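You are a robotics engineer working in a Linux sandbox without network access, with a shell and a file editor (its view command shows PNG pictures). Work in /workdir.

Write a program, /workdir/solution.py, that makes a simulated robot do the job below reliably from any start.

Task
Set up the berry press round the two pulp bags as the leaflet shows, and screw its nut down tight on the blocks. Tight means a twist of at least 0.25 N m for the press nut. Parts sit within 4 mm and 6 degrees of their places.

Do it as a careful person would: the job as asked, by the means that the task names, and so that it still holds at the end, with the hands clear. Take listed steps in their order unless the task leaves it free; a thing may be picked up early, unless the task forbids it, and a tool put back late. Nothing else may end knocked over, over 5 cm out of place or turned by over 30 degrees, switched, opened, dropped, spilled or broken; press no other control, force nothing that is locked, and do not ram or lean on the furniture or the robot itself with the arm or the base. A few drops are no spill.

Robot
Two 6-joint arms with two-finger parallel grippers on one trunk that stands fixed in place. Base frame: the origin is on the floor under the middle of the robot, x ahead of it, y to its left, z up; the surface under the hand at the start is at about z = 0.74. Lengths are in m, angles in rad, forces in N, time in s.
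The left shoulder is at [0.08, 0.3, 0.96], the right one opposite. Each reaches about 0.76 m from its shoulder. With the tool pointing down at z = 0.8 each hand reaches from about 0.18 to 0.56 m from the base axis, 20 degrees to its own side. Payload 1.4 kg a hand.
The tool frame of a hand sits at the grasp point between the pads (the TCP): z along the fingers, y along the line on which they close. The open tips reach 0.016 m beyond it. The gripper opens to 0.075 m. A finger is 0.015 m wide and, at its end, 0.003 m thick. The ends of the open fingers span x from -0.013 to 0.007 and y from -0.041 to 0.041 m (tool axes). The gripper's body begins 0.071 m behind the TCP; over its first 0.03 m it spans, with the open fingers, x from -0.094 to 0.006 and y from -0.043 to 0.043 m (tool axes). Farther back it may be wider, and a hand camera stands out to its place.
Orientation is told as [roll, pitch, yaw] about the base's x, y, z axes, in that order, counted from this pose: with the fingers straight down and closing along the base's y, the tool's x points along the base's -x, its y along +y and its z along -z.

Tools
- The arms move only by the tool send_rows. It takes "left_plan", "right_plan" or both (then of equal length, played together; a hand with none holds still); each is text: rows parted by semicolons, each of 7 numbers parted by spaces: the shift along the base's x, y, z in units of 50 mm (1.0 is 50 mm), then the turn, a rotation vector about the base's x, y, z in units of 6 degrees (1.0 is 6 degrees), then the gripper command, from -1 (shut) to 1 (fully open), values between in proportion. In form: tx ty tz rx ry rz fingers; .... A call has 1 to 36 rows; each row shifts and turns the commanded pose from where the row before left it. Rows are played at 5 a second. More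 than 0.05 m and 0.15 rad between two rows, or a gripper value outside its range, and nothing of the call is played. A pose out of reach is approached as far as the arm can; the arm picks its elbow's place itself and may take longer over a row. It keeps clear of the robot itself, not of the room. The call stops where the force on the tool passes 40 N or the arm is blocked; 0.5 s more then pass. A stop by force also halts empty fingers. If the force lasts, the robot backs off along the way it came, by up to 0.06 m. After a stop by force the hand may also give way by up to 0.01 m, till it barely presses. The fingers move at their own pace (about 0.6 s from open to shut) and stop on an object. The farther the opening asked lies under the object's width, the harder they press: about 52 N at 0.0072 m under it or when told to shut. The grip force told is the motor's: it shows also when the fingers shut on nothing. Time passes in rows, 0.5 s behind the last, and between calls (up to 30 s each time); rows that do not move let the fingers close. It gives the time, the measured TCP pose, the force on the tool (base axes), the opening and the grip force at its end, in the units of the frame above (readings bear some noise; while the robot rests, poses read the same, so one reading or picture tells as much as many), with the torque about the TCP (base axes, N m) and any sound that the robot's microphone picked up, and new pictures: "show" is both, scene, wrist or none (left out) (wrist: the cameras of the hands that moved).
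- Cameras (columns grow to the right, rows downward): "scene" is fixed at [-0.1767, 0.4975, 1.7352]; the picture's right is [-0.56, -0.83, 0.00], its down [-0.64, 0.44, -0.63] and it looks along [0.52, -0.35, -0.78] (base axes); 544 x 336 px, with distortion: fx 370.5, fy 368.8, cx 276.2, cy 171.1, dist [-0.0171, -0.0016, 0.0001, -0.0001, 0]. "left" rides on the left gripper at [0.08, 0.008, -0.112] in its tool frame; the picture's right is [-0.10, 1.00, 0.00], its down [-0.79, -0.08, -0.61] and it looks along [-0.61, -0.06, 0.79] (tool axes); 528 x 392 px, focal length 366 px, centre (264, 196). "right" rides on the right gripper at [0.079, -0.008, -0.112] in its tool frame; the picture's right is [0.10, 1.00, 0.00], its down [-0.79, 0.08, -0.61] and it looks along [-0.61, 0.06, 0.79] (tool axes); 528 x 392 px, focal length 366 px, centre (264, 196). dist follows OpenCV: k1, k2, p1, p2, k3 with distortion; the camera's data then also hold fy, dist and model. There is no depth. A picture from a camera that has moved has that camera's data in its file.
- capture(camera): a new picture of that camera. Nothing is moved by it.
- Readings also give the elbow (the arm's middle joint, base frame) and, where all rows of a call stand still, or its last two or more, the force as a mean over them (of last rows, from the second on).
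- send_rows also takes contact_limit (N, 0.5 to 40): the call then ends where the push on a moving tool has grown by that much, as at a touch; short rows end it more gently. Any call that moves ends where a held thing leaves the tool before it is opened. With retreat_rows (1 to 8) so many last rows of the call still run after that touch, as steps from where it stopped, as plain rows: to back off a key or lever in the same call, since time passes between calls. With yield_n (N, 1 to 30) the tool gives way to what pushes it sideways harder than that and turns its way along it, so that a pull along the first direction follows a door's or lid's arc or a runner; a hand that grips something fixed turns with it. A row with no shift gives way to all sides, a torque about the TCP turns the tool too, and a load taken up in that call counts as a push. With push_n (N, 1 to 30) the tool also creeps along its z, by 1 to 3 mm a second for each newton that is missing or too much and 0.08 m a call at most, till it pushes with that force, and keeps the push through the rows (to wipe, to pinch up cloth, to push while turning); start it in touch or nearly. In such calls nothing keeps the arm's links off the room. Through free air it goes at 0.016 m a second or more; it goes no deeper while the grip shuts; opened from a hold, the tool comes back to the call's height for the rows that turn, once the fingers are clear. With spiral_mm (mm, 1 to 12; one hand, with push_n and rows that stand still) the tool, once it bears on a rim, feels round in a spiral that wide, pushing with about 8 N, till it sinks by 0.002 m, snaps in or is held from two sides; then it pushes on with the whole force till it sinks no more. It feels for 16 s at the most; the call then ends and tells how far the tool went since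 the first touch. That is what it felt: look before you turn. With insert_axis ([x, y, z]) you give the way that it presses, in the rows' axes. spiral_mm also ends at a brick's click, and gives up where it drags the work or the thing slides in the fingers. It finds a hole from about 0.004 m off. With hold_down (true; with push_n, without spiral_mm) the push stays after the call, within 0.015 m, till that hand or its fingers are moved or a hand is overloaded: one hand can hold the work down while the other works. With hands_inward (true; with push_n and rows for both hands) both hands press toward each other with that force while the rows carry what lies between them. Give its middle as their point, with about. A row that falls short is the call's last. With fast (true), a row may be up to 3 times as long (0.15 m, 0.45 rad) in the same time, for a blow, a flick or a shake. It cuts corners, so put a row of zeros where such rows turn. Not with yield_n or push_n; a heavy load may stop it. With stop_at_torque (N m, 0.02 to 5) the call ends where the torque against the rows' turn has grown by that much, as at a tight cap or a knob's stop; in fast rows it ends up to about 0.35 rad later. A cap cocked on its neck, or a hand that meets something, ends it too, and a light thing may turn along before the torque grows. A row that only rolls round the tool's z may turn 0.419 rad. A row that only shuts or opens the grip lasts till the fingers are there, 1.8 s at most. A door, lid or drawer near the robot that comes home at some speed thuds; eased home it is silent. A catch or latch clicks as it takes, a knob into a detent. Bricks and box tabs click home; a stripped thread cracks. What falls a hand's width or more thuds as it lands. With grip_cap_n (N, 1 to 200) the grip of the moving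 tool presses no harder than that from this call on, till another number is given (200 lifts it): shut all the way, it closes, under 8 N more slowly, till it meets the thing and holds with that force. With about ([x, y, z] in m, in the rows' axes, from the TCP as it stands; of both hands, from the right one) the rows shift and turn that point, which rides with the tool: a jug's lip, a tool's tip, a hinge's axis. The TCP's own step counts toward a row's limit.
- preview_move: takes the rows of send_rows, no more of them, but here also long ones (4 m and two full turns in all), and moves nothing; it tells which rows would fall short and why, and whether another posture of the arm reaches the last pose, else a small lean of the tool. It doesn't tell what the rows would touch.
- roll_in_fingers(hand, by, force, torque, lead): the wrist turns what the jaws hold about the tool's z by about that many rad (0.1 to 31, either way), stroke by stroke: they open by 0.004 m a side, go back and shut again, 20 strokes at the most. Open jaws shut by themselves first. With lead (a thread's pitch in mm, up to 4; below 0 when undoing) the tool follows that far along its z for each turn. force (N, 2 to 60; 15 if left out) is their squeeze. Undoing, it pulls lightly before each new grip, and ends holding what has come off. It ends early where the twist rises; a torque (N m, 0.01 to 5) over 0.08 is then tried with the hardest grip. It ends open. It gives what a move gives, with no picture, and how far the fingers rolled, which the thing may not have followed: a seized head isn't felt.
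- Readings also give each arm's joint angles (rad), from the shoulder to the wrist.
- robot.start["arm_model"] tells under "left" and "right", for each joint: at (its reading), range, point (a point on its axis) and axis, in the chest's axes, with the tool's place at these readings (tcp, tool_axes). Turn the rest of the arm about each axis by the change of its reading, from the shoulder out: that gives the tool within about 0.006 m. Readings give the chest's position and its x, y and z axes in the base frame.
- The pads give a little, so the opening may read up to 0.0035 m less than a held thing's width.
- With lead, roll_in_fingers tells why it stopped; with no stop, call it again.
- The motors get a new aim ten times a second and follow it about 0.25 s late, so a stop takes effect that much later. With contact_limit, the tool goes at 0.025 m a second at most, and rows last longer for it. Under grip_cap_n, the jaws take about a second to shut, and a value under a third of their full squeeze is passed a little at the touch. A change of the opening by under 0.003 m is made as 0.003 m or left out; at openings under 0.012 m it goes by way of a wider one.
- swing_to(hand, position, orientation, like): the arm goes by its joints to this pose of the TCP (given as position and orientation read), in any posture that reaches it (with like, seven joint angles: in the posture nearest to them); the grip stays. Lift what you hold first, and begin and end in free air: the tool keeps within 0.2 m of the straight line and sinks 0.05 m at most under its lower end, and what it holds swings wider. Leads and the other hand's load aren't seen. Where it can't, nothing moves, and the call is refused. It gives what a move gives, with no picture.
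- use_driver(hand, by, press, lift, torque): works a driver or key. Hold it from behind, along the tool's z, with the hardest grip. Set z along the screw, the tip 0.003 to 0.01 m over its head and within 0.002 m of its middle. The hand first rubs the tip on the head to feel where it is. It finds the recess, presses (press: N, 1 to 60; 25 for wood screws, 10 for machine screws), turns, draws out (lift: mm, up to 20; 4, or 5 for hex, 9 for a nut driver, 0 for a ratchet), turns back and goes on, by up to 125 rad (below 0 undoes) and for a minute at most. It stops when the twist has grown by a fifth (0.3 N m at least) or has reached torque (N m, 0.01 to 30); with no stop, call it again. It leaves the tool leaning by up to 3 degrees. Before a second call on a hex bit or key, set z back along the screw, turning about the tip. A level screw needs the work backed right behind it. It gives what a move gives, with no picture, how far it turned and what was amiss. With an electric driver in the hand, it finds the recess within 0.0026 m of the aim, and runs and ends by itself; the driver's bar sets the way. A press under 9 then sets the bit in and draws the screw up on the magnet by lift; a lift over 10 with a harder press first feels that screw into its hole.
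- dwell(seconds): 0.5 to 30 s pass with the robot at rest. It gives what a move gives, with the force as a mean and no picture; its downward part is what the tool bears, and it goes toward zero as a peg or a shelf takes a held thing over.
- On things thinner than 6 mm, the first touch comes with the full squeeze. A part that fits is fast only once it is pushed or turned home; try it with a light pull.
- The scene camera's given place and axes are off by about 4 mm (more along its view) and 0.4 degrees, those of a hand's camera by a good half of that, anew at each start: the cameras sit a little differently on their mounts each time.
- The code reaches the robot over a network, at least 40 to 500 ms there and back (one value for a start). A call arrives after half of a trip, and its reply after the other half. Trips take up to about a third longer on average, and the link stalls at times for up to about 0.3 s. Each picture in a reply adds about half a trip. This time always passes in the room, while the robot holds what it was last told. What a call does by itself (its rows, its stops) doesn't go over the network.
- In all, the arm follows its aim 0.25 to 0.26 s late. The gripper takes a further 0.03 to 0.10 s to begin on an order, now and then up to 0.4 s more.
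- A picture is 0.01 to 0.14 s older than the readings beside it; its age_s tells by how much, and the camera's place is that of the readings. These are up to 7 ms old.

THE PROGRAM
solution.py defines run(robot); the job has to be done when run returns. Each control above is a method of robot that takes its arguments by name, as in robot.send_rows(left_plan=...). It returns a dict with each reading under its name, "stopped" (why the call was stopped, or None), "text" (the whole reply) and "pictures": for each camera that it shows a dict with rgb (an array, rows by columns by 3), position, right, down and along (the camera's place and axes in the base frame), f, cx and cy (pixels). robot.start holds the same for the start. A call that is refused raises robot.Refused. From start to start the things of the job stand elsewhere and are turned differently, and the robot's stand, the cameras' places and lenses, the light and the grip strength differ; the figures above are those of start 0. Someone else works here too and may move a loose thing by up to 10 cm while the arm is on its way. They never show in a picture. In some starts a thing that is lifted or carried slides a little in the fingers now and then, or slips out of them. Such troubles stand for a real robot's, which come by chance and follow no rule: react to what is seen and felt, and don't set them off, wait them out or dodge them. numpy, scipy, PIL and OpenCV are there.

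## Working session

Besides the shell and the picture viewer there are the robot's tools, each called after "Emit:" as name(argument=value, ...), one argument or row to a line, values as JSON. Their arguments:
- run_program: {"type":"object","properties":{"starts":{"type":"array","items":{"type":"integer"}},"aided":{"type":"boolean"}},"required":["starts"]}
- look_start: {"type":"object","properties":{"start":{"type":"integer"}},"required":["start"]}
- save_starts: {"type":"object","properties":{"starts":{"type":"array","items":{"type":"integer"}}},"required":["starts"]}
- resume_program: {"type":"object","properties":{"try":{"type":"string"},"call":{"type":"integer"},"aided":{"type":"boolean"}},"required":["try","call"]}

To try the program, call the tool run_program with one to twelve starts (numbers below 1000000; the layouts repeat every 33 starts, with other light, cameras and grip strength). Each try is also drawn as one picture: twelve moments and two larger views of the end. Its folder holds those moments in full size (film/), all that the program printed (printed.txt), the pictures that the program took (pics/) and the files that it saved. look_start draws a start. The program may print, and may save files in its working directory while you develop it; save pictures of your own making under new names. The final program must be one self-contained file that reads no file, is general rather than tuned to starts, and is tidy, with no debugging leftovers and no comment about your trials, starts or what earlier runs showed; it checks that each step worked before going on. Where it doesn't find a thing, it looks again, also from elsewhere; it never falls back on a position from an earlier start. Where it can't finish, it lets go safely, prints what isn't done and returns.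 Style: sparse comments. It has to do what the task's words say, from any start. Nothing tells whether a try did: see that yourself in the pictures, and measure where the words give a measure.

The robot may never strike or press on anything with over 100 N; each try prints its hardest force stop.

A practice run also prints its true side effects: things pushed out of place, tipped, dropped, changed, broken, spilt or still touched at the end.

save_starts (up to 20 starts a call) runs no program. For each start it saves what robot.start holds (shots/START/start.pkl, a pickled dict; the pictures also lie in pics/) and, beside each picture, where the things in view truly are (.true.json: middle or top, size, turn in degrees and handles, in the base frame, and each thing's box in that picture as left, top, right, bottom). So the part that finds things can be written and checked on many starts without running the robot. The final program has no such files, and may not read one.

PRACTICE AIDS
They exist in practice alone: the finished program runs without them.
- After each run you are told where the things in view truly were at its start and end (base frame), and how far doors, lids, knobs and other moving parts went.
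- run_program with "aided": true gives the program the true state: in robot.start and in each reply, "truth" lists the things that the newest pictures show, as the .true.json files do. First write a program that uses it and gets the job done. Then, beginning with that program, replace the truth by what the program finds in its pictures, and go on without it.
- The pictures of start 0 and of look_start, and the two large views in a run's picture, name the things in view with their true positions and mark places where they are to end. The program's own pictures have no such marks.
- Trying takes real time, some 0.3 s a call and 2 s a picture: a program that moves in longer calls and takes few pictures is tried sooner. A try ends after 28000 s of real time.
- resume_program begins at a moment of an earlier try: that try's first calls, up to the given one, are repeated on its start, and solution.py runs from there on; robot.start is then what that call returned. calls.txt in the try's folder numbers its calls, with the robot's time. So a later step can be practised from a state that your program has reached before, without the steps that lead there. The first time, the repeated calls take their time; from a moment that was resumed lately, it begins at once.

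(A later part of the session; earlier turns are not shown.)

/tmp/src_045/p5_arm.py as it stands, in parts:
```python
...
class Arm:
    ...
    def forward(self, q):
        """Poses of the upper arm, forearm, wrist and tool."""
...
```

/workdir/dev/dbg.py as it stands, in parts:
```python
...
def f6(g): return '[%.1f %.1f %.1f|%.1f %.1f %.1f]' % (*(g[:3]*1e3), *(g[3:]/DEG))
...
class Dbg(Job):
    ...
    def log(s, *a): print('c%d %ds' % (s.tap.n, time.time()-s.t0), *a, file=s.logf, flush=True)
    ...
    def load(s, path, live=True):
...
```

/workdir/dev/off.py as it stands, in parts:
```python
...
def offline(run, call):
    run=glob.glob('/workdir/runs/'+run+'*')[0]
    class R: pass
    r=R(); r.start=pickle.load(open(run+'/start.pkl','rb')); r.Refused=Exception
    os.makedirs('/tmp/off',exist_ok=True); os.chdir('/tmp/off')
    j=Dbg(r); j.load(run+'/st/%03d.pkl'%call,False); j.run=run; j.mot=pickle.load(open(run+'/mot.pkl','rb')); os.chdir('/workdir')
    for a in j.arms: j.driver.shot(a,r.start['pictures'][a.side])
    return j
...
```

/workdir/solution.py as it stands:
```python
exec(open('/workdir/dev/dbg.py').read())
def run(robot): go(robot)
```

```bash
cd /workdir; export OMP_NUM_THREADS=1 OPENBLAS_NUM_THREADS=1; cat > dev/t41.py <<'E'
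exec(open('/workdir/dev/off.py').read())
import re
for f in sorted(glob.glob('/workdir/runs/0[2-4]*/log.txt')):
    L=open(f).read().split('\n'); run=os.path.dirname(f)
    for i,l in enumerate(L):
        if ' SHOVE ' in l:
            k=i+1
            while k<len(L) and 'SHOVED' not in L[k] and 'RECOVER' not in L[k]: k+=1
            if k>=len(L) or 'SHOVED True' not in L[k]: continue
            mv=[x for x in L[i:k] if re.search(r'move [lr] (9|1) ',x)][-2:]
            kind=l.split()[3].split('(')[0]
            tr=[x for x in L[k:k+40] if 'trial '+kind in x]
            n=int(mv[0].split()[0][1:]); side='left' if ' move l' in mv[0] else 'right'
            try:
                mot=pickle.load(open(run+'/mot.pkl','rb')); m=[m for m in mot if m['n']==n and m['side']==side][0]
                st=pickle.load(open(run+'/start.pkl','rb')); a=Arm(st,side); z=np.round(a.forward(m['q'])[3][2,:3],2)
            except Exception as e: z=str(e)
            print(run[14:],' '.join(l.split()[3:]),'->',' '.join(L[k].split()[4:]),z,mv[0].split('[')[1].split('|')[0],'FOUND',sorted(tr,key=lambda x:-float(x.split()[-1]))[0].split('trial')[1] if tr else None)
E
python3 dev/t41.py 2>&1 | cut -c1-230
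```

```text
024_start22 bag(560,-151,766 y-160 l91) -> bag(521,-170,766 y-164 l91) [ 0.02  0.12 -0.99] -0.2 -0.5 0.7 FOUND  bag [ 549. -169.  766.] y-78 l90 0.69
024_start22 bag(550,-168,766 y-26 l92) -> bag(582,-171,766 y-32 l91) [ 0.01 -0.12 -0.99] -0.0 0.2 -0.4 FOUND  bag [ 549. -168.  767.] y4 l92 0.69
024_start22 bag(550,-167,766 y-145 l91) -> bag(516,-175,766 y-148 l91) [-0.24  0.01 -0.97] -0.2 -0.8 -1.7 FOUND  bag [ 542. -180.  767.] y-121 l91 0.76
024_start22 bag(537,-181,766 y-169 l91) -> bag(499,-191,766 y-155 l90) [-0.16  0.19 -0.97] 1.0 -2.1 -0.9 FOUND  bag [ 523. -189.  767.] y-133 l90 0.77
024_start22 bag(524,-189,766 y-154 l91) -> bag(491,-196,766 y-131 l90) [-0.07  0.09 -0.99] 3.0 -2.4 -0.8 FOUND  bag [ 519. -192.  766.] y20 l91 0.69
024_start22 bag(524,-190,766 y-140 l90) -> bag(486,-202,766 y-137 l90) [-0.25  0.29 -0.92] 1.1 -3.3 0.4 FOUND None
025_start12 bag(689,-209,771 y-21 l0) -> bag(590,-308,771 y-21 l0) [ 0.03 -0.65 -0.76] 34.0 4.2 36.3 FOUND  bag [ 601. -290.  771.] y-26 l0 0.79
025_start21 block(744,-136,753 y-60 l0) -> block(603,-278,753 y-60 l0) [-0.06  0.93 -0.37] 22.3 7.2 46.4 FOUND  block [ 743. -143.  753.] y-57 l0 0.80
025_start21 block(742,-139,753 y-60 l0) -> block(601,-280,753 y-60 l0) [-0.05  0.92 -0.38] 23.6 6.4 45.6 FOUND  block [ 735. -148.  753.] y-54 l0 0.82
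025_start21 block(742,-141,753 y-57 l0) -> block(601,-282,753 y-57 l0) [-0.05  0.92 -0.38] 21.5 5.5 45.5 FOUND  block [ 735. -148.  753.] y-54 l0 0.82
025_start21 block(735,-148,753 y-54 l0) -> block(542,-199,753 y-54 l0) [-0.06  0.93 -0.37] 22.9 6.1 42.9 FOUND  block [ 547. -199.  753.] y-54 l0 0.79
025_start26 bag(692,-232,771 y-2 l0) -> bag(717,-262,771 y-38 l0) [-0.74 -0.05 -0.67] -0.4 -0.2 0.7 FOUND  bag [ 723. -250.  771.] y-51 l0 0.81
026_start109 bag(618,-160,771 y179 l0) -> bag(613,-192,771 y164 l0) [-0.58  0.06 -0.81] -0.5 -0.2 0.1 FOUND  bag [ 624. -196.  773.] y172 l1 0.78
026_start109 bag(626,-196,772 y173 l1) -> bag(636,-205,772 y161 l1) [-0.43 -0.37 -0.82] -0.7 -0.1 0.2 FOUND  bag [ 635. -205.  772.] y162 l1 0.78
026_start109 bag(641,-203,772 y162 l2) -> bag(641,-223,772 y159 l2) [-0.53 -0.42 -0.73] 0.0 -0.3 1.6 FOUND  bag [ 644. -219.  772.] y155 l1 0.81
026_start110 block(754,-75,753 y-60 l0) -> block(738,-41,753 y-48 l0) [-0.04  0.88 -0.47] -0.5 -0.5 1.3 FOUND  block [741. -30. 752.] y-59 l0 0.76
026_start112 block(612,-92,753 y-18 l0) -> block(525,-142,753 y-17 l0) [ 0.    0.56 -0.83] 17.0 14.5 26.7 FOUND  block [ 535. -136.  751.] y-18 l0 0.75
026_start121 bag(602,-138,771 y18 l0) -> bag(571,-254,771 y18 l0) [-0.34 -0.36 -0.87] 20.3 2.4 24.1 FOUND  bag [ 586. -248.  772.] y32 l1 0.77
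026_start121 bag(589,-230,771 y19 l0) -> bag(584,-246,771 y28 l0) [ 0.02 -0.25 -0.97] -0.9 -0.2 -0.1 FOUND  bag [ 586. -248.  772.] y32 l1 0.77
026_start126 bag(685,-64,771 y174 l0) -> bag(595,-219,771 y174 l0) [ 0.05 -0.74 -0.67] 29.9 9.3 42.3 FOUND  bag [ 601. -200.  772.] y169 l2 0.72
033_start215 staple(695,-25,743 y-97 l85) -> staple(695,-125,743 y-97 l85) [-0.53 -0.59 -0.61] 33.1 15.8 41.1 FOUND  staple [ 687. -106.  745.] y-83 l90 0.58
033_start215 staple(687,-105,744 y95 l89) -> staple(587,-105,744 y95 l89) [-0.02  0.86 -0.51] 19.4 9.9 37.4 FOUND  staple [ 688. -107.  744.] y-88 l88 0.58
033_start215 staple(688,-106,744 y-85 l89) -> staple(602,-156,744 y-85 l89) [-0.    0.79 -0.62] 20.5 11.9 35.3 FOUND  staple [ 694. -104.  744.] y-78 l90 0.60
033_start215 staple(694,-104,743 y-82 l85) -> staple(590,-164,743 y-82 l85) [-0.02  0.8  -0.6 ] 22.9 11.6 35.8 FOUND  staple [ 701. -104.  744.] y-82 l88 0.64
033_start215 staple(700,-102,743 y-80 l86) -> staple(629,-172,743 y-80 l86) [-0.02  0.81 -0.58] 19.6 12.5 37.5 FOUND  staple [ 700. -100.  744.] y-74 l89 0.65
033_start215 staple(700,-99,744 y-74 l89) -> staple(579,-169,744 y-74 l89) [-0.03  0.79 -0.61] 23.9 12.2 37.7 FOUND  staple [701. -99. 745.] y-72 l90 0.65
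033_start215 staple(701,-98,744 y-73 l88) -> staple(580,-168,744 y-73 l88) [-0.01  0.79 -0.61] 19.9 13.2 36.5 FOUND  staple [702. -98. 745.] y-73 l90 0.65
033_start215 staple(701,-97,745 y-72 l89) -> staple(615,-147,745 y-72 l89) [-0.03  0.87 -0.49] 20.3 10.4 39.7 FOUND  staple [703. -98. 744.] y-72 l90 0.66
033_start215 staple(702,-97,744 y-72 l90) -> staple(599,-157,744 y-72 l90) [-0.03  0.87 -0.5 ] 19.5 9.7 39.7 FOUND  staple [704. -98. 744.] y-70 l89 0.67
033_start215 staple(703,-96,744 y-71 l89) -> staple(723,-96,744 y-71 l89) [-0.04  0.87 -0.49] 20.7 10.1 38.8 FOUND  staple [701. -98. 744.] y-71 l88 0.65
033_start215 staple(700,-96,744 y-68 l88) -> staple(579,-166,744 y-68 l88) [-0.02  0.81 -0.59] 21.7 10.7 37.6 FOUND  staple [700. -96. 745.] y-68 l88 0.67
033_start215 staple(700,-95,744 y-67 l88) -> staple(596,-155,744 y-67 l88) [-0.04  0.87 -0.48] 20.4 7.5 39.9 FOUND  staple [702. -95. 745.] y-65 l91 0.65
033_start215 staple(702,-94,744 y-66 l89) -> staple(580,-164,744 y-66 l89) [-0.03  0.87 -0.49] 20.2 10.1 40.0 FOUND  staple [703. -95. 744.] y-69 l89 0.65
033_start215 staple(703,-95,743 y-70 l85) -> staple(576,-223,743 y-70 l85) [ 0.    0.81 -0.59] 20.8 12.4 37.8 FOUND  staple [703. -94. 744.] y-67 l88 0.65
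033_start215 staple(702,-93,745 y-65 l89) -> staple(633,-133,745 y-65 l89) [-0.03  0.87 -0.48] 20.3 9.3 39.5 FOUND  staple [703. -94. 745.] y-64 l90 0.66
033_start215 staple(703,-93,744 y-64 l89) -> staple(742,-82,744 y-64 l89) [ 0.06  0.67 -0.74] 32.6 9.4 38.5 FOUND  staple [744. -82. 744.] y-64 l89 0.64
033_start217 staple(384,-146,743 y-82 l85) -> staple(334,-59,743 y-82 l85) [-0.13  0.12 -0.99] 1.6 2.6 9.4 FOUND  staple [348. -85. 745.] y-78 l87 0.63
034_start218 bag(628,117,766 y-139 l90) -> bag(657,63,766 y176 l90) [ 0.02 -0.53 -0.84] -2.1 -0.7 0.1 FOUND  bag [646.  71. 766.] y139 l93 0.69
034_start218 bag(564,208,766 y96 l92) -> bag(655,114,766 y24 l92) [ 0.01  0.53 -0.85] 0.3 0.6 -1.1 FOUND  bag [696. 128. 766.] y70 l91 0.73
034_start218 bag(696,127,766 y68 l91) -> bag(649,-47,766 y68 l91) [-0.01 -0.7  -0.71] 16.6 -1.7 18.3 FOUND  bag [633.   9. 767.] y174 l91 0.43
034_start227 staple(717,-191,744 y-104 l89) -> staple(557,-191,744 y-104 l89) [-0.03  0.67 -0.74] 29.5 10.1 36.7 FOUND  staple [ 559. -194.  745.] y-104 l89 0.64
035_start143 block(754,-74,753 y-60 l0) -> block(581,-174,753 y-60 l0) [ 0.05 -0.89 -0.45] 30.0 11.0 57.9 FOUND  block [753. -76. 753.] y-61 l0 0.75
035_start143 block(753,-74,753 y-59 l0) -> block(580,-174,753 y-59 l0) [ 0.05 -0.89 -0.45] 31.1 10.3 58.4 FOUND  block [750. -77. 753.] y-56 l0 0.76
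035_start143 block(752,-75,753 y-61 l0) -> block(579,-175,753 y-61 l0) [ 0.05 -0.89 -0.45] 30.0 9.4 58.3 FOUND  block [750. -77. 753.] y-56 l0 0.76
035_start143 block(750,-76,753 y-56 l0) -> block(577,-176,753 y-56 l0) [ 0.06 -0.89 -0.45] 29.1 11.2 57.8 FOUND  block [748. -77. 753.] y-56 l0 0.77
035_start143 block(749,-76,753 y-56 l0) -> block(576,-176,753 y-56 l0) [ 0.05 -0.89 -0.45] 29.9 10.8 58.2 FOUND  block [749. -75. 753.] y-54 l0 0.79
035_start143 block(748,-76,753 y-55 l0) -> block(575,-176,753 y-56 l0) [ 0.05 -0.89 -0.45] 29.6 11.4 57.8 FOUND  block [749. -75. 753.] y-54 l0 0.79
036_start142 bag(617,-158,771 y179 l0) -> bag(611,-188,771 y162 l0) [-0.64  0.08 -0.77] 2.5 0.4 3.8 FOUND  bag [ 618. -189.  772.] y166 l2 0.78
036_start144 bag(691,-209,771 y-21 l0) -> bag(592,-308,771 y-21 l0) [ 0.04 -0.58 -0.81] 27.7 -0.9 32.4 FOUND  bag [ 608. -292.  771.] y-29 l0 0.80
036_start153 block(744,-136,753 y-61 l0) -> block(571,-236,753 y-61 l0) [-0.77 -0.45 -0.45] 20.2 6.4 28.7 FOUND  block [ 565. -239.  753.] y-61 l0 0.78
036_start154 bag(601,-140,771 y18 l0) -> bag(570,-256,771 y18 l0) [-0.25 -0.51 -0.82] 20.7 -0.7 26.9 FOUND  bag [ 591. -227.  771.] y15 l0 0.76
036_start154 bag(591,-227,771 y16 l0) -> bag(583,-237,771 y28 l0) [ 0.03 -0.39 -0.92] 0.6 0.1 0.8 FOUND  bag [ 586. -241.  772.] y27 l1 0.74
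036_start158 bag(691,-233,771 y-2 l1) -> bag(733,-273,771 y-50 l1) [-0.81 -0.04 -0.59] 0.1 -1.3 -0.1 FOUND  bag [ 736. -265.  772.] y-63 l2 0.81
036_start159 bag(686,-64,771 y174 l0) -> bag(573,-177,771 y174 l0) [-0.86 -0.02 -0.51] 31.4 14.6 45.9 FOUND  bag [687. -64. 771.] y173 l0 0.80
036_start159 bag(686,-64,771 y174 l0) -> bag(558,-191,771 y174 l0) [-0.86 -0.02 -0.51] 32.8 13.0 45.5 FOUND  bag [687. -64. 771.] y173 l0 0.80
036_start159 bag(686,-64,771 y174 l0) -> bag(573,-177,771 y174 l0) [-0.86 -0.02 -0.51] 32.3 12.2 45.8 FOUND  bag [687. -64. 771.] y173 l0 0.79
036_start159 bag(686,-64,771 y174 l0) -> bag(573,-177,771 y174 l0) [-0.86 -0.02 -0.51] 33.1 12.3 45.5 FOUND  bag [686. -64. 771.] y174 l0 0.79
036_start159 bag(686,-64,771 y174 l0) -> bag(573,-177,771 y174 l0) [-0.73 -0.45 -0.51] 33.7 12.2 47.2 FOUND  bag [686. -64. 771.] y174 l0 0.79
036_start159 bag(685,-64,771 y174 l0) -> bag(572,-177,771 y174 l0) [-0.86 -0.02 -0.51] 33.7 13.8 43.5 FOUND  bag [ 587. -194.  771.] y174 l1 0.79
036_start159 bag(571,-167,771 y-166 l0) -> bag(577,-189,771 y170 l0) [-0.65 -0.02 -0.76] 0.9 -0.8 0.2 FOUND  bag [ 587. -194.  771.] y174 l1 0.79
036_start176 block(754,-75,753 y-60 l0) -> block(654,-248,753 y-60 l0) [-0.72 -0.47 -0.51] 19.9 9.0 32.4 FOUND  block [ 684. -216.  753.] y174 l0 0.76
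037_start145 block(611,-91,753 y-17 l0) -> block(525,-141,753 y-17 l0) [-0.38  0.22 -0.9 ] 8.9 5.8 13.3 FOUND  block [ 545. -127.  752.] y-15 l0 0.75
041_start167 block(377,-388,753 y-70 l0) -> block(367,-388,753 y-87 l0) [-0.17  0.06 -0.98] -1.0 0.4 -0.4 FOUND  block [ 359. -391.  753.] y-86 l0 0.82
041_start167 block(508,-336,753 y-115 l1) -> block(524,-340,753 y-129 l1) [ 0.04 -0.28 -0.96] -2.4 -0.0 -0.2 FOUND  block [ 381. -389.  753.] y-81 l1 0.81
041_start167 block(359,-391,753 y-86 l0) -> block(378,-388,753 y-79 l0) [ 0.01  0.18 -0.98] -1.2 0.8 -0.3 FOUND  block [ 381. -389.  753.] y-81 l1 0.81
041_start167 block(526,-346,753 y-128 l3) -> block(543,-353,753 y-135 l3) [ 0.06 -0.16 -0.98] -0.5 -0.2 1.4 FOUND  block [ 542. -358.  753.] y-132 l3 0.78
041_start167 block(380,-389,754 y-81 l1) -> block(383,-406,754 y-74 l1) [-0.13 -0.11 -0.99] -0.3 0.5 0.2 FOUND  block [ 400. -409.  753.] y-93 l1 0.80
041_start167 block(542,-358,753 y-132 l3) -> block(530,-374,753 y-130 l3) [-0.23  0.12 -0.97] 1.0 -0.3 0.6 FOUND  block [ 400. -409.  753.] y-93 l1 0.80
041_start167 block(382,-408,754 y-79 l0) -> block(395,-415,754 y-93 l0) [-0.09  0.14 -0.99] -0.5 0.3 1.0 FOUND  block [ 416. -414.  753.] y-101 l2 0.81
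041_start167 block(526,-377,753 y-132 l2) -> block(531,-386,753 y-114 l2) [ 0.06 -0.18 -0.98] -0.5 -0.2 -0.3 FOUND  block [ 416. -414.  753.] y-101 l2 0.81
041_start167 block(400,-409,753 y-93 l1) -> block(415,-419,753 y-102 l1) [ 0.14 -0.13 -0.98] -2.3 1.7 -1.4 FOUND  block [ 397. -410.  754.] y-86 l1 0.82
041_start167 block(539,-389,753 y-121 l2) -> block(522,-384,753 y-133 l2) [-0.13 -0.08 -0.99] 0.3 -0.3 1.7 FOUND  block [ 397. -410.  754.] y-86 l1 0.82
041_start167 block(416,-414,753 y-101 l2) -> block(403,-408,753 y-85 l2) [ 0.15 -0.13 -0.98] 0.6 0.8 0.5 FOUND  block [ 397. -410.  754.] y-86 l1 0.82
041_start167 block(524,-379,753 y-134 l2) -> block(511,-391,753 y-141 l2) [-0.14  0.07 -0.99] 1.4 -0.8 1.9 FOUND  block [ 376. -410.  754.] y-100 l2 0.80
041_start167 block(397,-411,754 y-87 l2) -> block(381,-409,754 y-100 l2) [-0.16  0.07 -0.99] 1.9 -0.7 0.4 FOUND  block [ 376. -410.  754.] y-100 l2 0.80
041_start167 block(506,-394,753 y-138 l2) -> block(512,-405,753 y-154 l2) [-0.1  -0.26 -0.96] 0.8 0.3 1.6 FOUND  block [ 375. -433.  754.] y-99 l2 0.80
041_start167 block(375,-410,754 y-100 l2) -> block(375,-429,754 y-103 l2) [-0.11 -0.12 -0.99] -0.7 -0.4 -0.2 FOUND  block [ 375. -433.  754.] y-99 l2 0.80
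041_start167 block(515,-409,753 y-152 l2) -> block(525,-420,753 y-137 l2) [-0.09 -0.25 -0.96] -0.1 0.0 0.2 FOUND  block [ 375. -411.  754.] y-95 l2 0.80
041_start167 block(374,-433,754 y-99 l2) -> block(375,-416,754 y-90 l2) [-0.14  0.   -0.99] 1.1 -0.2 0.8 FOUND  block [ 396. -416.  754.] y-100 l1 0.81
041_start167 block(526,-424,753 y-139 l2) -> block(521,-422,753 y-124 l2) [-0.22 -0.13 -0.97] -0.8 0.3 0.4 FOUND  block [ 396. -416.  754.] y-100 l1 0.81
041_start167 block(375,-411,754 y-95 l1) -> block(392,-420,754 y-101 l1) [ 0.14 -0.12 -0.98] 0.5 0.6 0.0 FOUND  block [ 396. -416.  754.] y-100 l1 0.81
041_start167 block(516,-415,753 y-125 l2) -> block(523,-396,753 y-127 l2) [-0.11  0.1  -0.99] -2.8 2.0 -2.0 FOUND  block [ 375. -411.  754.] y-109 l2 0.79
041_start167 block(396,-417,753 y-101 l2) -> block(382,-411,753 y-115 l2) [ 0.15 -0.14 -0.98] -0.3 0.1 0.0 FOUND  block [ 391. -412.  754.] y-97 l1 0.80
041_start167 block(526,-392,753 y-124 l2) -> block(537,-395,753 y-142 l2) [-0.1  -0.25 -0.96] 0.4 0.4 0.5 FOUND  block [ 391. -412.  754.] y-97 l1 0.80
041_start167 block(374,-411,754 y-109 l2) -> block(389,-406,754 y-96 l2) [ 0.    0.16 -0.99] -1.1 1.2 -0.7 FOUND  block [ 408. -411.  754.] y-84 l1 0.82
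041_start167 block(538,-402,753 y-138 l2) -> block(525,-417,753 y-135 l2) [-0.27 -0.02 -0.96] 1.7 -0.0 6.4 FOUND  block [ 408. -411.  754.] y-84 l1 0.82
041_start167 block(391,-412,754 y-97 l1) -> block(404,-411,754 y-81 l1) [ 0.02  0.17 -0.99] -0.3 2.4 0.8 FOUND  block [ 408. -411.  754.] y-84 l1 0.82
041_start167 block(524,-421,753 y-136 l2) -> block(521,-405,753 y-149 l2) [-0.13 -0.08 -0.99] -1.2 1.0 0.0 FOUND  block [ 389. -414.  754.] y-70 l3 0.81
041_start167 block(408,-412,754 y-84 l2) -> block(393,-410,754 y-68 l2) [ 0.14 -0.14 -0.98] 0.1 -0.1 0.5 FOUND  block [ 389. -414.  754.] y-70 l3 0.81
041_start167 block(511,-402,753 y-144 l2) -> block(523,-415,753 y-135 l2) [-0.04 -0.15 -0.99] -0.0 0.1 -1.2 FOUND  block [ 369. -420.  754.] y-84 l1 0.81
041_start167 block(389,-414,754 y-70 l2) -> block(372,-417,754 y-82 l2) [ 0.14 -0.13 -0.98] -0.5 0.9 0.1 FOUND  block [ 369. -420.  754.] y-84 l1 0.81
041_start167 block(524,-420,753 y-146 l2) -> block(508,-414,753 y-133 l2) [-0.12 -0.08 -0.99] -2.0 0.6 -2.1 FOUND  block [ 382. -420.  753.] y-96 l1 0.79
041_start167 block(368,-420,753 y-84 l1) -> block(375,-422,753 y-100 l1) [-0.09  0.13 -0.99] -1.0 2.6 0.9 FOUND  block [ 387. -397.  754.] y-100 l1 0.80
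041_start167 block(508,-405,753 y-132 l2) -> block(502,-395,753 y-114 l2) [-0.13 -0.08 -0.99] -0.7 -0.0 0.3 FOUND  block [ 387. -397.  754.] y-100 l1 0.80
041_start167 block(381,-420,754 y-96 l2) -> block(387,-401,754 y-100 l2) [-0.38  0.23 -0.9 ] -0.6 1.3 -0.4 FOUND  block [ 387. -397.  754.] y-100 l1 0.80
041_start167 block(493,-392,753 y-117 l2) -> block(478,-395,753 y-103 l2) [ 0.11  0.16 -0.98] -1.2 0.3 1.8 FOUND  block [ 386. -418.  754.] y-96 l1 0.79
041_start167 block(387,-396,753 y-100 l0) -> block(386,-416,753 y-97 l0) [-0.21 -0.18 -0.96] -0.5 1.2 0.1 FOUND  block [ 405. -421.  754.] y-94 l2 0.80
041_start167 block(472,-385,753 y-111 l3) -> block(480,-385,753 y-94 l3) [ 0.1   0.14 -0.99] -0.4 -0.1 1.0 FOUND  block [ 405. -421.  754.] y-94 l2 0.80
041_start167 block(386,-418,753 y-97 l1) -> block(403,-427,753 y-99 l1) [ 0.14 -0.13 -0.98] -3.9 0.8 1.6 FOUND  block [ 405. -421.  754.] y-94 l2 0.80
041_start167 block(485,-388,753 y-98 l1) -> block(475,-396,753 y-84 l1) [ 0.15 -0.14 -0.98] -0.6 0.0 1.3 FOUND  block [ 400. -443.  754.] y-95 l1 0.80
041_start167 block(405,-421,753 y-95 l1) -> block(402,-440,753 y-89 l1) [-0.12 -0.12 -0.99] 0.2 -0.5 -1.1 FOUND  block [ 400. -443.  754.] y-95 l1 0.80
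041_start167 block(468,-391,753 y-82 l1) -> block(473,-410,753 y-79 l1) [-0.12 -0.11 -0.99] -0.7 -0.5 0.8 FOUND  block [ 396. -462.  753.] y-99 l1 0.80
041_start167 block(399,-443,754 y-96 l1) -> block(397,-460,754 y-103 l1) [-0.2  -0.18 -0.96] -2.8 -0.4 0.2 FOUND  block [ 396. -462.  753.] y-99 l1 0.80
041_start167 block(473,-413,753 y-79 l1) -> block(467,-411,753 y-95 l1) [ 0.01  0.17 -0.99] 0.3 0.3 0.5 FOUND  block [ 387. -484.  753.] y-101 l1 0.80
041_start167 block(395,-462,753 y-99 l0) -> block(387,-481,753 y-97 l0) [-0.12 -0.13 -0.98] -2.0 0.1 1.5 FOUND  block [ 387. -484.  753.] y-101 l1 0.80
041_start167 block(459,-411,753 y-95 l2) -> block(460,-431,753 y-99 l2) [-0.11 -0.12 -0.99] -2.0 -0.1 0.2 FOUND  block [ 478. -439.  753.] y-106 l2 0.78
041_start167 block(386,-484,753 y-101 l1) -> block(378,-502,753 y-99 l1) [-0.11 -0.12 -0.99] 0.2 -0.1 0.1 FOUND  block [ 386. -483.  752.] y-106 l1 0.80
041_start167 block(458,-433,753 y-97 l3) -> block(476,-443,753 y-99 l3) [ 0.11  0.14 -0.98] 0.1 1.0 1.2 FOUND  block [ 386. -483.  752.] y-106 l1 0.80
041_start167 block(378,-505,752 y-103 l0) -> block(382,-488,752 y-110 l0) [-0.38 -0.27 -0.89] -1.2 0.4 -0.6 FOUND  block [ 386. -483.  752.] y-106 l1 0.80
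041_start167 block(479,-439,753 y-106 l2) -> block(468,-439,753 y-89 l2) [ 0.11  0.15 -0.98] -0.4 0.3 0.4 FOUND  block [ 387. -480.  753.] y-106 l1 0.79
041_start167 block(385,-482,752 y-106 l1) -> block(375,-465,752 y-106 l1) [-0.09  0.13 -0.99] 4.0 -0.3 8.9 FOUND  block [ 387. -480.  753.] y-106 l1 0.79
041_start167 block(458,-435,753 y-98 l2) -> block(469,-446,753 y-111 l2) [-0.1   0.13 -0.99] -1.8 0.2 3.2 FOUND  block [ 473. -441.  754.] y-109 l2 0.78
041_start167 block(387,-481,753 y-106 l1) -> block(380,-481,753 y-90 l1) [ 0.16 -0.14 -0.98] -1.5 1.3 0.3 FOUND  block [ 374. -479.  753.] y-93 l3 0.78
041_start167 block(474,-441,753 y-109 l1) -> block(457,-438,753 y-96 l1) [ 0.12  0.15 -0.98] -2.4 0.9 -2.0 FOUND  block [ 450. -432.  753.] y-107 l4 0.76
041_start167 block(373,-479,753 y-93 l1) -> block(363,-462,753 y-93 l1) [-0.09  0.13 -0.99] 4.7 1.7 7.9 FOUND  block [ 380. -452.  753.] y-91 l2 0.78
041_start167 block(449,-432,753 y-107 l2) -> block(462,-440,753 y-92 l2) [-0.1   0.13 -0.99] -0.8 0.8 0.8 FOUND  block [ 380. -452.  753.] y-91 l2 0.78
041_start167 block(375,-476,753 y-93 l1) -> block(378,-458,753 y-88 l1) [-0.03 -0.18 -0.98] -0.4 -0.7 2.0 FOUND  block [ 380. -452.  753.] y-91 l2 0.78
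041_start167 block(465,-436,753 y-95 l2) -> block(467,-418,753 y-88 l2) [-0.12  0.08 -0.99] 1.1 -0.1 0.1 FOUND  block [ 393. -450.  754.] y-79 l2 0.76
041_start167 block(380,-452,753 y-91 l3) -> block(387,-449,753 y-75 l3) [-0.25  0.08 -0.97] -1.0 0.1 0.8 FOUND  block [ 407. -446.  754.] y-66 l0 0.82
041_start167 block(469,-412,753 y-92 l3) -> block(486,-417,753 y-82 l3) [ 0.02  0.16 -0.99] -1.0 1.7 1.5 FOUND  block [ 407. -446.  754.] y-66 l0 0.82
041_start167 block(393,-450,753 y-79 l0) -> block(401,-445,753 y-62 l0) [-0.08  0.14 -0.99] -1.3 0.7 1.9 FOUND  block [ 407. -446.  754.] y-66 l0 0.82
041_start167 block(488,-412,753 y-83 l1) -> block(503,-406,753 y-96 l1) [-0.08  0.14 -0.99] -1.7 0.1 2.1 FOUND  block [ 506. -410.  753.] y-91 l1 0.80
041_start167 block(407,-446,753 y-66 l0) -> block(397,-429,753 y-66 l0) [-0.08  0.14 -0.99] 3.9 0.6 8.9 FOUND  block [ 408. -443.  754.] y-67 l0 0.80
041_start167 block(506,-410,753 y-92 l1) -> block(504,-391,753 y-89 l1) [-0.15 -0.   -0.99] -0.3 0.7 -0.6 FOUND  block [ 523. -385.  753.] y-86 l1 0.81
041_start167 block(409,-444,754 y-67 l0) -> block(394,-447,754 y-82 l0) [-0.14  0.07 -0.99] -1.7 0.1 -0.2 FOUND  block [ 523. -385.  753.] y-86 l1 0.81
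041_start167 block(503,-386,753 y-89 l1) -> block(522,-385,753 y-83 l1) [ 0.15 -0.14 -0.98] -0.2 0.7 -0.5 FOUND  block [ 523. -385.  753.] y-86 l1 0.81
041_start167 block(386,-451,753 y-81 l0) -> block(376,-433,753 y-81 l0) [-0.09  0.14 -0.99] 3.9 1.4 8.2 FOUND  block [ 523. -363.  753.] y-91 l1 0.81
041_start167 block(524,-386,753 y-86 l1) -> block(523,-368,753 y-94 l1) [-0.15 -0.01 -0.99] -0.2 0.6 3.4 FOUND  block [ 523. -363.  753.] y-91 l1 0.81
041_start167 block(389,-446,753 y-81 l0) -> block(404,-448,753 y-65 l0) [-0.08  0.15 -0.99] -1.6 0.8 1.4 FOUND  block [ 526. -340.  753.] y-89 l1 0.80
041_start167 block(524,-363,753 y-91 l1) -> block(525,-345,753 y-84 l1) [-0.12  0.09 -0.99] -1.8 0.0 0.1 FOUND  block [ 526. -340.  753.] y-89 l1 0.80
041_start167 block(406,-443,754 y-69 l2) -> block(401,-427,754 y-78 l2) [-0.09 -0.09 -0.99] -0.9 0.6 0.2 FOUND  block [ 379. -425.  754.] y-89 l2 0.82
041_start167 block(525,-339,753 y-89 l1) -> block(507,-338,753 y-98 l1) [ 0.15 -0.14 -0.98] -2.1 -1.6 0.1 FOUND  block [ 379. -425.  754.] y-89 l2 0.82
041_start167 block(400,-421,754 y-73 l5) -> block(385,-422,754 y-88 l5) [-0.15  0.01 -0.99] -1.0 -0.3 0.6 FOUND  block [ 379. -425.  754.] y-89 l2 0.82
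041_start167 block(502,-339,753 y-93 l1) -> block(505,-320,753 y-88 l1) [-0.12  0.09 -0.99] -2.7 -0.6 -2.1 FOUND  block [ 398. -427.  754.] y-96 l1 0.80
041_start167 block(379,-425,753 y-89 l2) -> block(393,-434,753 y-101 l2) [ 0.02  0.16 -0.99] -0.2 0.2 0.5 FOUND  block [ 398. -427.  754.] y-96 l1 0.80
041_start167 block(504,-317,753 y-93 l1) -> block(507,-300,753 y-102 l1) [-0.12  0.09 -0.99] -1.2 -1.3 0.3 FOUND  block [ 392. -450.  754.] y-98 l1 0.80
041_start167 block(398,-428,754 y-96 l1) -> block(393,-447,754 y-99 l1) [-0.1  -0.13 -0.99] -1.4 -0.1 -0.2 FOUND  block [ 392. -450.  754.] y-98 l1 0.80
041_start167 block(508,-296,753 y-96 l1) -> block(525,-296,753 y-83 l1) [ 0.11  0.15 -0.98] -0.3 -1.2 -0.1 FOUND  block [ 528. -296.  753.] y-83 l1 0.80
041_start167 block(392,-450,753 y-99 l1) -> block(411,-454,753 y-102 l1) [-0.08  0.13 -0.99] -3.0 1.6 -1.2 FOUND  block [ 431. -458.  754.] y-99 l3 0.81
041_start167 block(528,-296,753 y-83 l1) -> block(525,-279,753 y-75 l1) [-0.13  0.09 -0.99] -1.8 -1.3 -0.3 FOUND  block [ 431. -458.  754.] y-99 l3 0.81
041_start167 block(412,-453,753 y-98 l2) -> block(428,-464,753 y-104 l2) [ 0.2  -0.2  -0.96] -1.4 0.5 -0.7 FOUND  block [ 431. -458.  754.] y-99 l3 0.81
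041_start167 block(525,-274,753 y-80 l0) -> block(524,-294,753 y-78 l0) [-0.16 -0.02 -0.99] 0.7 -0.9 0.3 FOUND  block [ 411. -458.  753.] y-84 l1 0.81
041_start167 block(430,-458,753 y-99 l3) -> block(417,-459,753 y-83 l3) [ 0.16 -0.13 -0.98] -1.1 0.4 -1.2 FOUND  block [ 411. -458.  753.] y-84 l1 0.81
041_start167 block(524,-298,753 y-81 l0) -> block(531,-300,753 y-97 l0) [ 0.12  0.15 -0.98] -0.6 -1.1 -0.1 FOUND  block [ 429. -461.  753.] y-97 l3 0.80
041_start167 block(410,-458,753 y-84 l1) -> block(425,-466,753 y-97 l1) [ 0.02  0.17 -0.99] -1.5 0.9 -0.5 FOUND  block [ 429. -461.  753.] y-97 l3 0.80
041_start167 block(540,-297,753 y-94 l2) -> block(552,-295,753 y-112 l2) [ 0.11  0.14 -0.98] -1.0 0.4 1.7 FOUND  block [ 406. -457.  754.] y-89 l2 0.80
041_start167 block(429,-461,753 y-97 l3) -> block(415,-455,753 y-82 l3) [-0.09  0.14 -0.99] -0.1 0.4 -1.0 FOUND  block [ 406. -457.  754.] y-89 l2 0.80
041_start167 block(557,-299,753 y-106 l2) -> block(541,-297,753 y-93 l2) [ 0.11  0.15 -0.98] 0.9 0.1 0.2 FOUND  block [ 535. -292.  753.] y-104 l2 0.78
045_start274 bag(618,-158,771 y178 l0) -> bag(612,-191,771 y163 l0) [-0.63  0.07 -0.77] -0.6 -0.8 -0.2 FOUND  bag [ 622. -194.  771.] y167 l0 0.80
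045_start275 block(754,-73,753 y-60 l1) -> block(739,-131,753 y-60 l1) [ 0.33  0.67 -0.66] 18.8 8.5 33.9 FOUND  block [759. -73. 753.] y117 l0 0.74
045_start275 block(757,-72,753 y117 l0) -> block(757,-212,753 y117 l0) [-0.71 -0.49 -0.51] 20.8 8.7 31.2 FOUND  block [759. -72. 753.] y-62 l0 0.76
045_start275 block(758,-72,753 y-62 l0) -> block(758,-212,753 y-62 l0) [-0.71 -0.48 -0.51] 21.0 7.8 32.2 FOUND  block [759. -72. 753.] y-62 l0 0.76
045_start275 block(759,-72,753 y-62 l0) -> block(759,-212,753 y-62 l0) [-0.71 -0.48 -0.51] 20.1 7.7 31.5 FOUND  block [760. -73. 753.] y-62 l0 0.74
045_start275 block(760,-72,753 y-62 l0) -> block(760,-212,753 y-62 l0) [-0.73 -0.49 -0.48] 22.4 6.8 32.6 FOUND  block [762. -74. 753.] y-63 l0 0.76
045_start275 block(760,-73,753 y-62 l0) -> block(760,-212,753 y-62 l0) [-0.73 -0.49 -0.48] 19.2 7.3 33.1 FOUND  block [762. -74. 753.] y-63 l0 0.76
045_start275 block(762,-73,753 y-62 l1) -> block(762,-213,753 y-62 l1) [-0.73 -0.5  -0.47] 21.3 8.5 32.6 FOUND  block [763. -74. 753.] y-63 l0 0.76
045_start286 bag(603,-139,771 y17 l0) -> bag(620,-142,771 y-9 l0) [ 0.31  0.5  -0.81] 0.4 -0.4 0.4 FOUND  bag [ 641. -127.  771.] y9 l0 0.79
045_start286 bag(643,-127,771 y9 l0) -> bag(637,-99,771 y-25 l0) [-0.56  0.01 -0.83] -0.0 0.3 1.0 FOUND  bag [636. -91. 770.] y-16 l1 0.77
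045_start290 bag(690,-233,771 y-2 l0) -> bag(727,-247,771 y-43 l0) [-0.28 -0.61 -0.74] -0.1 0.1 0.9 FOUND  bag [ 727. -249.  771.] y-46 l0 0.80
045_start291 bag(685,-65,771 y174 l0) -> bag(572,-178,771 y174 l0) [-0.03  0.67 -0.74] 33.4 10.7 41.5 FOUND  bag [ 585. -157.  771.] y161 l0 0.81
```

```bash
cd /workdir; export OMP_NUM_THREADS=1 OPENBLAS_NUM_THREADS=1; cat > dev/t42.py <<'E'
exec(open('/workdir/dev/off.py').read())
j=offline('045_start275',274); a=j.arms[1]; print('limit',a.limits[2,0])
np.set_printoptions(precision=3,suppress=True,linewidth=200)
for m in j.mot:
    if m['side']=='right' and (m['n'] in (244,245,246,276,277,278,279,304,305,306,307,308,322,323,324)):
        c=m['cmd'][-1]; print(m['n'],len(m['cmd']),'cmd',c[1:4],'q-cmd',(m['q']-c)[1:4]*1e3,'bias',m['pre'][2][1:4]*1e3,'tool',f6(gap(a.forward(c)[3],a.forward(m['q'])[3])),'min q3 cmd %.3f'%m['cmd'][:,2].min(), 'cmd z %.1f'%(a.forward(c)[3][2,3]*1e3))
E
python3 dev/t42.py
```

```text
limit 0.5104758863972252
244 28 cmd [1.371 0.603 0.162] q-cmd [-7.298 11.778 -2.888] bias [-4.506 11.76  -5.273] tool [-1.3 0.3 0.3|0.1 0.2 -0.8] min q3 cmd 0.603 cmd z 812.5
245 4 cmd [1.371 0.613 0.159] q-cmd [-4.711  9.3   -1.25 ] bias [-4.302 11.019 -8.48 ] tool [-1.4 0.8 -0.5|-0.4 0.1 -0.3] min q3 cmd 0.613 cmd z 809.1
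246 11 cmd [1.455 0.594 0.087] q-cmd [-2.254 -2.34   3.357] bias [-3.861 10.909 -7.295] tool [0.2 0.4 1.9|-0.1 -0.1 -0.3] min q3 cmd 0.594 cmd z 772.5
276 29 cmd [1.399 0.55  0.195] q-cmd [-25.057  57.127 -21.868] bias [-13.714  27.713 -18.738] tool [-4.1 -1.3 -3.6|-0.1 0.7 -0.6] min q3 cmd 0.550 cmd z 810.1
277 4 cmd [1.402 0.56  0.189] q-cmd [-28.686  62.073 -32.201] bias [-17.786  30.    -24.703] tool [-3.5 0.9 -1.0|-0.2 -0.0 0.1] min q3 cmd 0.560 cmd z 805.0
278 5 cmd [1.406 0.56  0.208] q-cmd [-14.575  40.343 -45.781] bias [-21.665  30.    -30.   ] tool [1.1 1.3 1.0|0.3 -1.1 -0.2] min q3 cmd 0.560 cmd z 798.9
279 16 cmd [1.329 0.559 0.27 ] q-cmd [-11.819  61.202 -57.037] bias [0. 0. 0.] tool [-1.0 0.4 -8.0|0.1 -0.4 0.0] min q3 cmd 0.559 cmd z 841.2
304 27 cmd [1.36  0.654 0.095] q-cmd [-1.725 10.342  2.618] bias [-11.027  27.049 -20.103] tool [-2.5 -0.4 -4.0|-0.1 0.7 -0.7] min q3 cmd 0.654 cmd z 810.8
305 5 cmd [1.346 0.676 0.074] q-cmd [  3.915  19.545 -10.264] bias [ -4.776  17.945 -13.142] tool [-3.1 -0.6 -9.3|-0.6 0.6 -0.3] min q3 cmd 0.662 cmd z 814.3
306 4 cmd [1.344 0.672 0.092] q-cmd [  0.307  37.329 -31.827] bias [ -2.03   19.495 -16.103] tool [-2.8 -1.1 -10.5|-0.3 0.2 -0.4] min q3 cmd 0.672 cmd z 814.6
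307 5 cmd [1.348 0.663 0.098] q-cmd [ -4.201  46.329 -36.841] bias [ -2.403  27.71  -20.588] tool [-3.2 -1.4 -10.3|-0.3 0.2 -0.4] min q3 cmd 0.663 cmd z 814.1
308 10 cmd [1.438 0.638 0.021] q-cmd [-7.518 22.935 -7.921] bias [ -2.88   30.    -24.704] tool [-2.4 -0.7 -3.2|-0.3 0.4 -0.4] min q3 cmd 0.638 cmd z 777.6
322 27 cmd [1.371 0.642 0.104] q-cmd [-24.821  68.605 -38.608] bias [-17.669  29.06  -23.522] tool [-4.4 -2.1 -5.6|0.1 0.4 -0.8] min q3 cmd 0.642 cmd z 806.3
323 5 cmd [1.372 0.65  0.114] q-cmd [-24.893  69.13  -52.49 ] bias [-19.645  30.    -30.   ] tool [-2.4 -1.8 -3.1|0.3 -0.3 -0.8] min q3 cmd 0.650 cmd z 800.2
324 8 cmd [1.373 0.65  0.114] q-cmd [-22.04   64.492 -51.925] bias [-20.918  30.    -30.   ] tool [-1.8 -1.6 -3.1|0.3 -0.4 -0.4] min q3 cmd 0.650 cmd z 799.5
```

```bash
cd /workdir; export OMP_NUM_THREADS=1 OPENBLAS_NUM_THREADS=1; cat > dev/t43.py <<'E'
import pickle,glob,numpy as np
np.set_printoptions(precision=0,suppress=True,linewidth=200)
for f in sorted(glob.glob('/workdir/runs/045*/mot.pkl')):
    mot=pickle.load(open(f,'rb')); hit=[m for m in mot if np.abs(m['pre'][2]).max()>0.0295]
    print(f[14:26],len(mot),len(hit),[(m['n'],m['side'][0],round(m['pre'][0][2],2),(m['pre'][2]*1e3).round().astype(int).tolist()) for m in hit[:3]])
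E
python3 dev/t43.py; grep -n -B6 "hand is blocked" runs/045_start266/log.txt | cut -c1-140 | head -12; cat dev/ed.py; cat dev/build.sh
```

```text
045_start266 462 14 [(206, 'r', np.float64(0.74), [1, -18, 30, -15, 1, 1]), (207, 'r', np.float64(0.73), [1, -24, 30, -22, 3, 0]), (217, 'r', np.float64(1.1), [2, -22, 30, -26, 8, 6])]
045_start271 333 0 []
045_start274 379 0 []
045_start275 454 94 [(271, 'r', np.float64(1.5), [2, -11, 30, -23, -3, 2]), (272, 'r', np.float64(1.6), [1, -15, 30, -20, -2, 1]), (273, 'r', np.float64(1.0), [-1, -15, 30, -17, -5, -2])]
045_start278 382 50 [(138, 'l', np.float64(1.39), [2, -1, -4, 30, -8, 23]), (139, 'l', np.float64(1.41), [2, 0, -6, 30, -2, 25]), (140, 'l', np.float64(1.41), [3, 0, -5, 30, 3, 26])]
045_start283 339 1 [(202, 'r', np.float64(0.52), [2, 22, -30, 21, -1, 1])]
045_start286 380 0 []
045_start287 318 0 []
045_start289 360 0 []
045_start290 401 0 []
045_start291 340 0 []
045_start296 309 4 [(192, 'l', np.float64(0.8), [-2, 18, -30, 18, -2, 5]), (209, 'l', np.float64(0.78), [-1, 19, -30, 27, 0, 5]), (210, 'l', np.float64(0.79), [-1, 19, -30, 27, 0, 5])]
364-c222 1307s   move l 1 [0.1 -1.2 0.3|0.1 0.1 -0.3] F [-8.  5. -2.] op 0.0
365-c223 1309s   see rl block n265 e0.79 c0.89 [0.4 0.3 -0.9|-0.2 -0.2 -0.6] 
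366-c224 1315s   move r 4 [-2.5 0.9 -4.1|-0.1 0.8 -0.2] F [ 0. -2.  2.] op 25.6
367-c225 1317s   see rl block n263 e0.75 c0.91 [0.2 0.1 -0.3|-0.1 -0.1 -0.1] 
368-c226 1322s   move r 4 [-2.7 -0.9 -7.5|0.1 1.1 0.1] F [ 2. -0.  1.] op 25.6
369-c227 1325s   move r 4 [-3.6 -0.3 -6.8|0.6 1.0 0.3] F [-3. -0. -2.] op 25.6
370:c227 1325s RECOVER the right hand is blocked
def sub(p, a, b, n=1):
    p='/workdir/'+p; s=open(p).read(); assert s.count(a)>=1, (p,a); open(p,'w').write(s.replace(a,b) if n==0 else s.replace(a,b,n))
def cut(p, a, b, new):
    p='/workdir/'+p; s=open(p).read(); i=s.index(a); k=s.index(b,i) if b else len(s); open(p,'w').write(s[:i]+new+s[k:])
#!/bin/bash
# build.sh final|dev
cd /workdir
if [ "$1" = final ]; then cat $(ls src/p[0-9]*.py | sort) | cat -s | python3 -c "
import sys,re
s=sys.stdin.read()
s=re.sub(r'\n+(def |class |# -----)', r'\n\n\n\1', s)
s=re.sub(r'(# -----[^\n]*(?:\n#[^\n]*)*)\n\n\n', r'\1\n\n', s)
sys.stdout.write(s)" > solution.py
else rm -rf /workdir/frozen; printf "exec(open('/workdir/dev/dbg.py').read())\ndef run(robot): go(robot)\n" > solution.py; fi
wc -l solution.py
```

```bash
cd /workdir; export OMP_NUM_THREADS=1 OPENBLAS_NUM_THREADS=1; cat > dev/t44.py <<'E'
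exec(open('/workdir/dev/off.py').read())
np.set_printoptions(precision=2,suppress=True,linewidth=200)
run,side,lo,hi=sys.argv[1],sys.argv[2],int(sys.argv[3]),int(sys.argv[4])
a=Arm(pickle.load(open('/workdir/runs/'+run+'/start.pkl','rb')),side); mot=pickle.load(open('/workdir/runs/'+run+'/mot.pkl','rb'))
for m in mot:
    if m['side']==side and lo<=m['n']<=hi:
        c=m['cmd'][-1]; print(m['n'],len(m['cmd']),'q3 %.2f min %.2f'%(c[2],m['cmd'][:,2].min()),((m['q']-c)*1e3).round().astype(int),f6(gap(a.forward(c)[3],a.forward(m['q'])[3])),m['load'] or '')
E
python3 dev/t44.py 045_start275 right 200 243 | awk 'NR%1==0' | cut -c1-110; echo; python3 dev/t44.py 045_start266 right 188 228 | cut -c1-110
```

```text
202 19 q3 1.46 min 1.46 [ 1 -7 13  1 12 -7] [-1.8 -2.3 -2.4|-0.8 -0.1 -0.1] 
215 22 q3 0.65 min 0.65 [  2 -11  20   3  -7  -9] [-3.8 1.7 -1.3|-0.3 0.6 0.7] 
216 11 q3 0.61 min 0.61 [  0  -9  12  -7 -11  -2] [-0.9 2.0 2.7|0.4 -0.1 0.6] 
217 14 q3 0.61 min 0.60 [   2  -24    8 -126  -21   23] [21.3 10.7 37.3|3.9 -7.4 0.0] 
218 32 q3 1.00 min 0.62 [  7   6 -13 -33 -25  15] [5.3 9.4 8.2|2.0 -1.9 0.7] 
219 4 q3 0.98 min 0.98 [ 2  8  1 -8  0  2] [-1.0 1.5 -4.0|0.1 0.1 0.1] 
220 10 q3 1.00 min 0.98 [  1   7   3 -15   1   2] [0.3 0.7 -3.2|0.1 -0.2 -0.0] 
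221 29 q3 1.70 min 1.00 [  1   3   3 -15  11  13] [2.7 -1.6 -1.4|-0.6 -0.3 -0.8] 
222 4 q3 1.70 min 1.70 [-1  1  1 -7  7  8] [1.3 -1.4 -0.5|-0.3 -0.2 -0.6] 
223 17 q3 1.48 min 1.48 [  0  -4   6  -9 -14  14] [-0.2 1.6 -2.4|1.1 -0.6 -0.5] 
224 10 q3 1.59 min 1.49 [ 0 -2  8  2  7  9] [-1.9 -1.3 -2.2|-0.2 0.4 -0.6] 
225 12 q3 0.98 min 0.98 [ -1 -12  11   7   3   9] [-3.8 -3.0 0.5|-0.1 0.4 -0.6] 
226 16 q3 1.26 min 0.99 [ -1   0   8 -11   8  -9] [2.3 -1.0 -1.6|-0.4 -0.5 0.3] 
227 22 q3 1.81 min 1.27 [  2   5  -3   9 -12  -3] [-2.3 1.7 -0.6|0.3 0.9 0.4] 
229 28 q3 0.65 min 0.65 [  1 -18  28   0  13  10] [-2.7 -2.5 -0.1|-0.2 0.6 -0.9] 
230 11 q3 0.64 min 0.64 [  2 -10  14  -6   6  -5] [-0.4 0.0 2.0|-0.4 -0.3 -0.1] 
231 14 q3 0.65 min 0.64 [   3  -24   13 -136    7  -21] [23.2 9.2 35.5|2.0 -8.4 0.5] 
233 44 q3 1.09 min 0.65 [  8   1   7 -55 -31  11] [4.5 11.2 6.1|1.9 -2.2 1.5] 
234 4 q3 1.09 min 1.09 [  1   4  18 -23  -4   3] [-2.5 0.8 -5.6|0.3 0.0 0.1] 
235 10 q3 1.11 min 1.09 [  1   9  14 -31   0   2] [-0.2 0.8 -5.7|0.2 -0.4 -0.0] 
236 23 q3 1.70 min 1.12 [  4  -3  14 -19 -10  -5] [2.2 2.2 -2.6|0.4 -0.6 0.6] 
237 4 q3 1.69 min 1.69 [ 8 -7 17 -5 -3  8] [-2.0 3.3 -2.5|0.3 0.3 0.0] 
238 16 q3 1.47 min 1.47 [  4  -6  15 -11 -12  14] [-1.0 2.5 -3.7|0.9 -0.4 -0.3] 
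239 10 q3 1.58 min 1.48 [ 4 -4 16  2  9 14] [-3.1 -0.7 -4.1|-0.2 0.7 -0.7] 
240 12 q3 0.97 min 0.97 [  3 -10  22  -2   7  15] [-3.5 -1.6 -2.7|-0.2 0.5 -0.8] 
241 16 q3 1.25 min 0.99 [  3  -4  16 -18  14  -4] [1.8 -0.5 -2.2|-0.6 -0.7 0.2] 
242 22 q3 1.80 min 1.26 [  5   1   4   5 -11  -6] [-3.6 1.9 -1.6|0.2 0.9 0.7] 

197 28 q3 1.56 min 0.83 [  2  -5  19  -7 -10  -9] [-4.0 3.5 -1.7|0.6 0.2 0.6] 
198 11 q3 1.59 min 1.57 [  1 -14  16  -2  -9   0] [-2.1 2.7 2.9|0.5 -0.2 0.1] 
199 6 q3 1.59 min 1.59 [ 1 -7  3 -1 -4 -1] [0.6 1.0 2.5|0.2 -0.3 0.1] 
200 10 q3 1.54 min 1.54 [  0  -6  22 -19  -1   0] [-2.5 0.9 -2.7|0.0 -0.1 -0.0] block
201 24 q3 0.64 min 0.64 [  2 -20  33  -2  -3  -8] [-5.6 -0.4 0.5|-0.2 0.6 0.6] block
204 8 q3 0.69 min 0.65 [  2 -24  41  -7  12   8] [-4.2 -2.8 -0.5|-0.8 0.3 -0.5] block
206 5 q3 0.67 min 0.67 [  2 -32  58 -35  10  -5] [-1.7 -1.0 0.7|-0.3 -0.7 0.3] block
207 5 q3 0.67 min 0.67 [  2 -12  17 -10  10  -5] [-0.5 -0.7 1.2|-0.5 -0.5 0.3] block
208 5 q3 0.68 min 0.67 [ 3 -3 16  6 10 -5] [-4.3 -1.7 -4.2|-1.0 0.7 0.3] block
209 5 q3 0.71 min 0.70 [  3 -10  25  -4   2   0] [-3.9 -0.5 -2.6|-0.4 0.6 0.1] block
211 4 q3 0.72 min 0.72 [  4 -13  23 -11   5  -1] [-2.0 0.5 0.2|-0.3 -0.2 0.2] 
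212 3 q3 0.72 min 0.72 [  4 -13  23 -12   6  -1] [-1.6 0.5 0.6|-0.2 -0.3 0.2] 
213 12 q3 0.53 min 0.53 [  4 -16  34 -19   4  -1] [-1.5 1.0 -1.1|-0.2 -0.1 0.2] 
216 20 q3 1.05 min 0.54 [  2 -31  48 -33  11  13] [-3.2 0.2 2.2|-0.4 -0.4 -0.4] 
217 12 q3 1.10 min 1.07 [  2 -17  23 -19   5  13] [-1.2 0.5 2.3|-0.2 -0.0 -0.3] 
218 4 q3 1.10 min 1.10 [  0 -11  20 -17   4   8] [-0.9 -0.4 0.2|-0.1 -0.0 -0.2] 
219 6 q3 1.10 min 1.10 [  0 -11  21 -17   4   8] [-1.0 -0.4 0.2|-0.1 0.0 -0.2] 
220 10 q3 1.05 min 1.05 [  2  -7  33 -31  10   2] [-1.9 0.5 -6.2|-0.5 -0.2 -0.1] block
221 15 q3 0.59 min 0.59 [  1 -36  69 -46  23   4] [-0.8 -0.0 -1.9|-1.1 -0.7 -0.6] block
224 8 q3 0.70 min 0.63 [  2 -40  73 -47  18  12] [-2.2 0.3 0.2|-0.8 -0.3 -0.6] block
226 8 q3 0.70 min 0.70 [  0 -30  55 -43  16  21] [-0.1 -0.5 -0.2|-0.6 0.0 -0.8] block
227 5 q3 0.70 min 0.70 [  0 -27  66 -54  -7  13] [-2.7 -0.2 -1.0|0.5 -0.1 -0.1] block
228 24 q3 0.55 min 0.55 [  0 -10  42 -31   8  17] [-0.1 -0.1 -6.5|-0.4 0.9 -0.5] block
```

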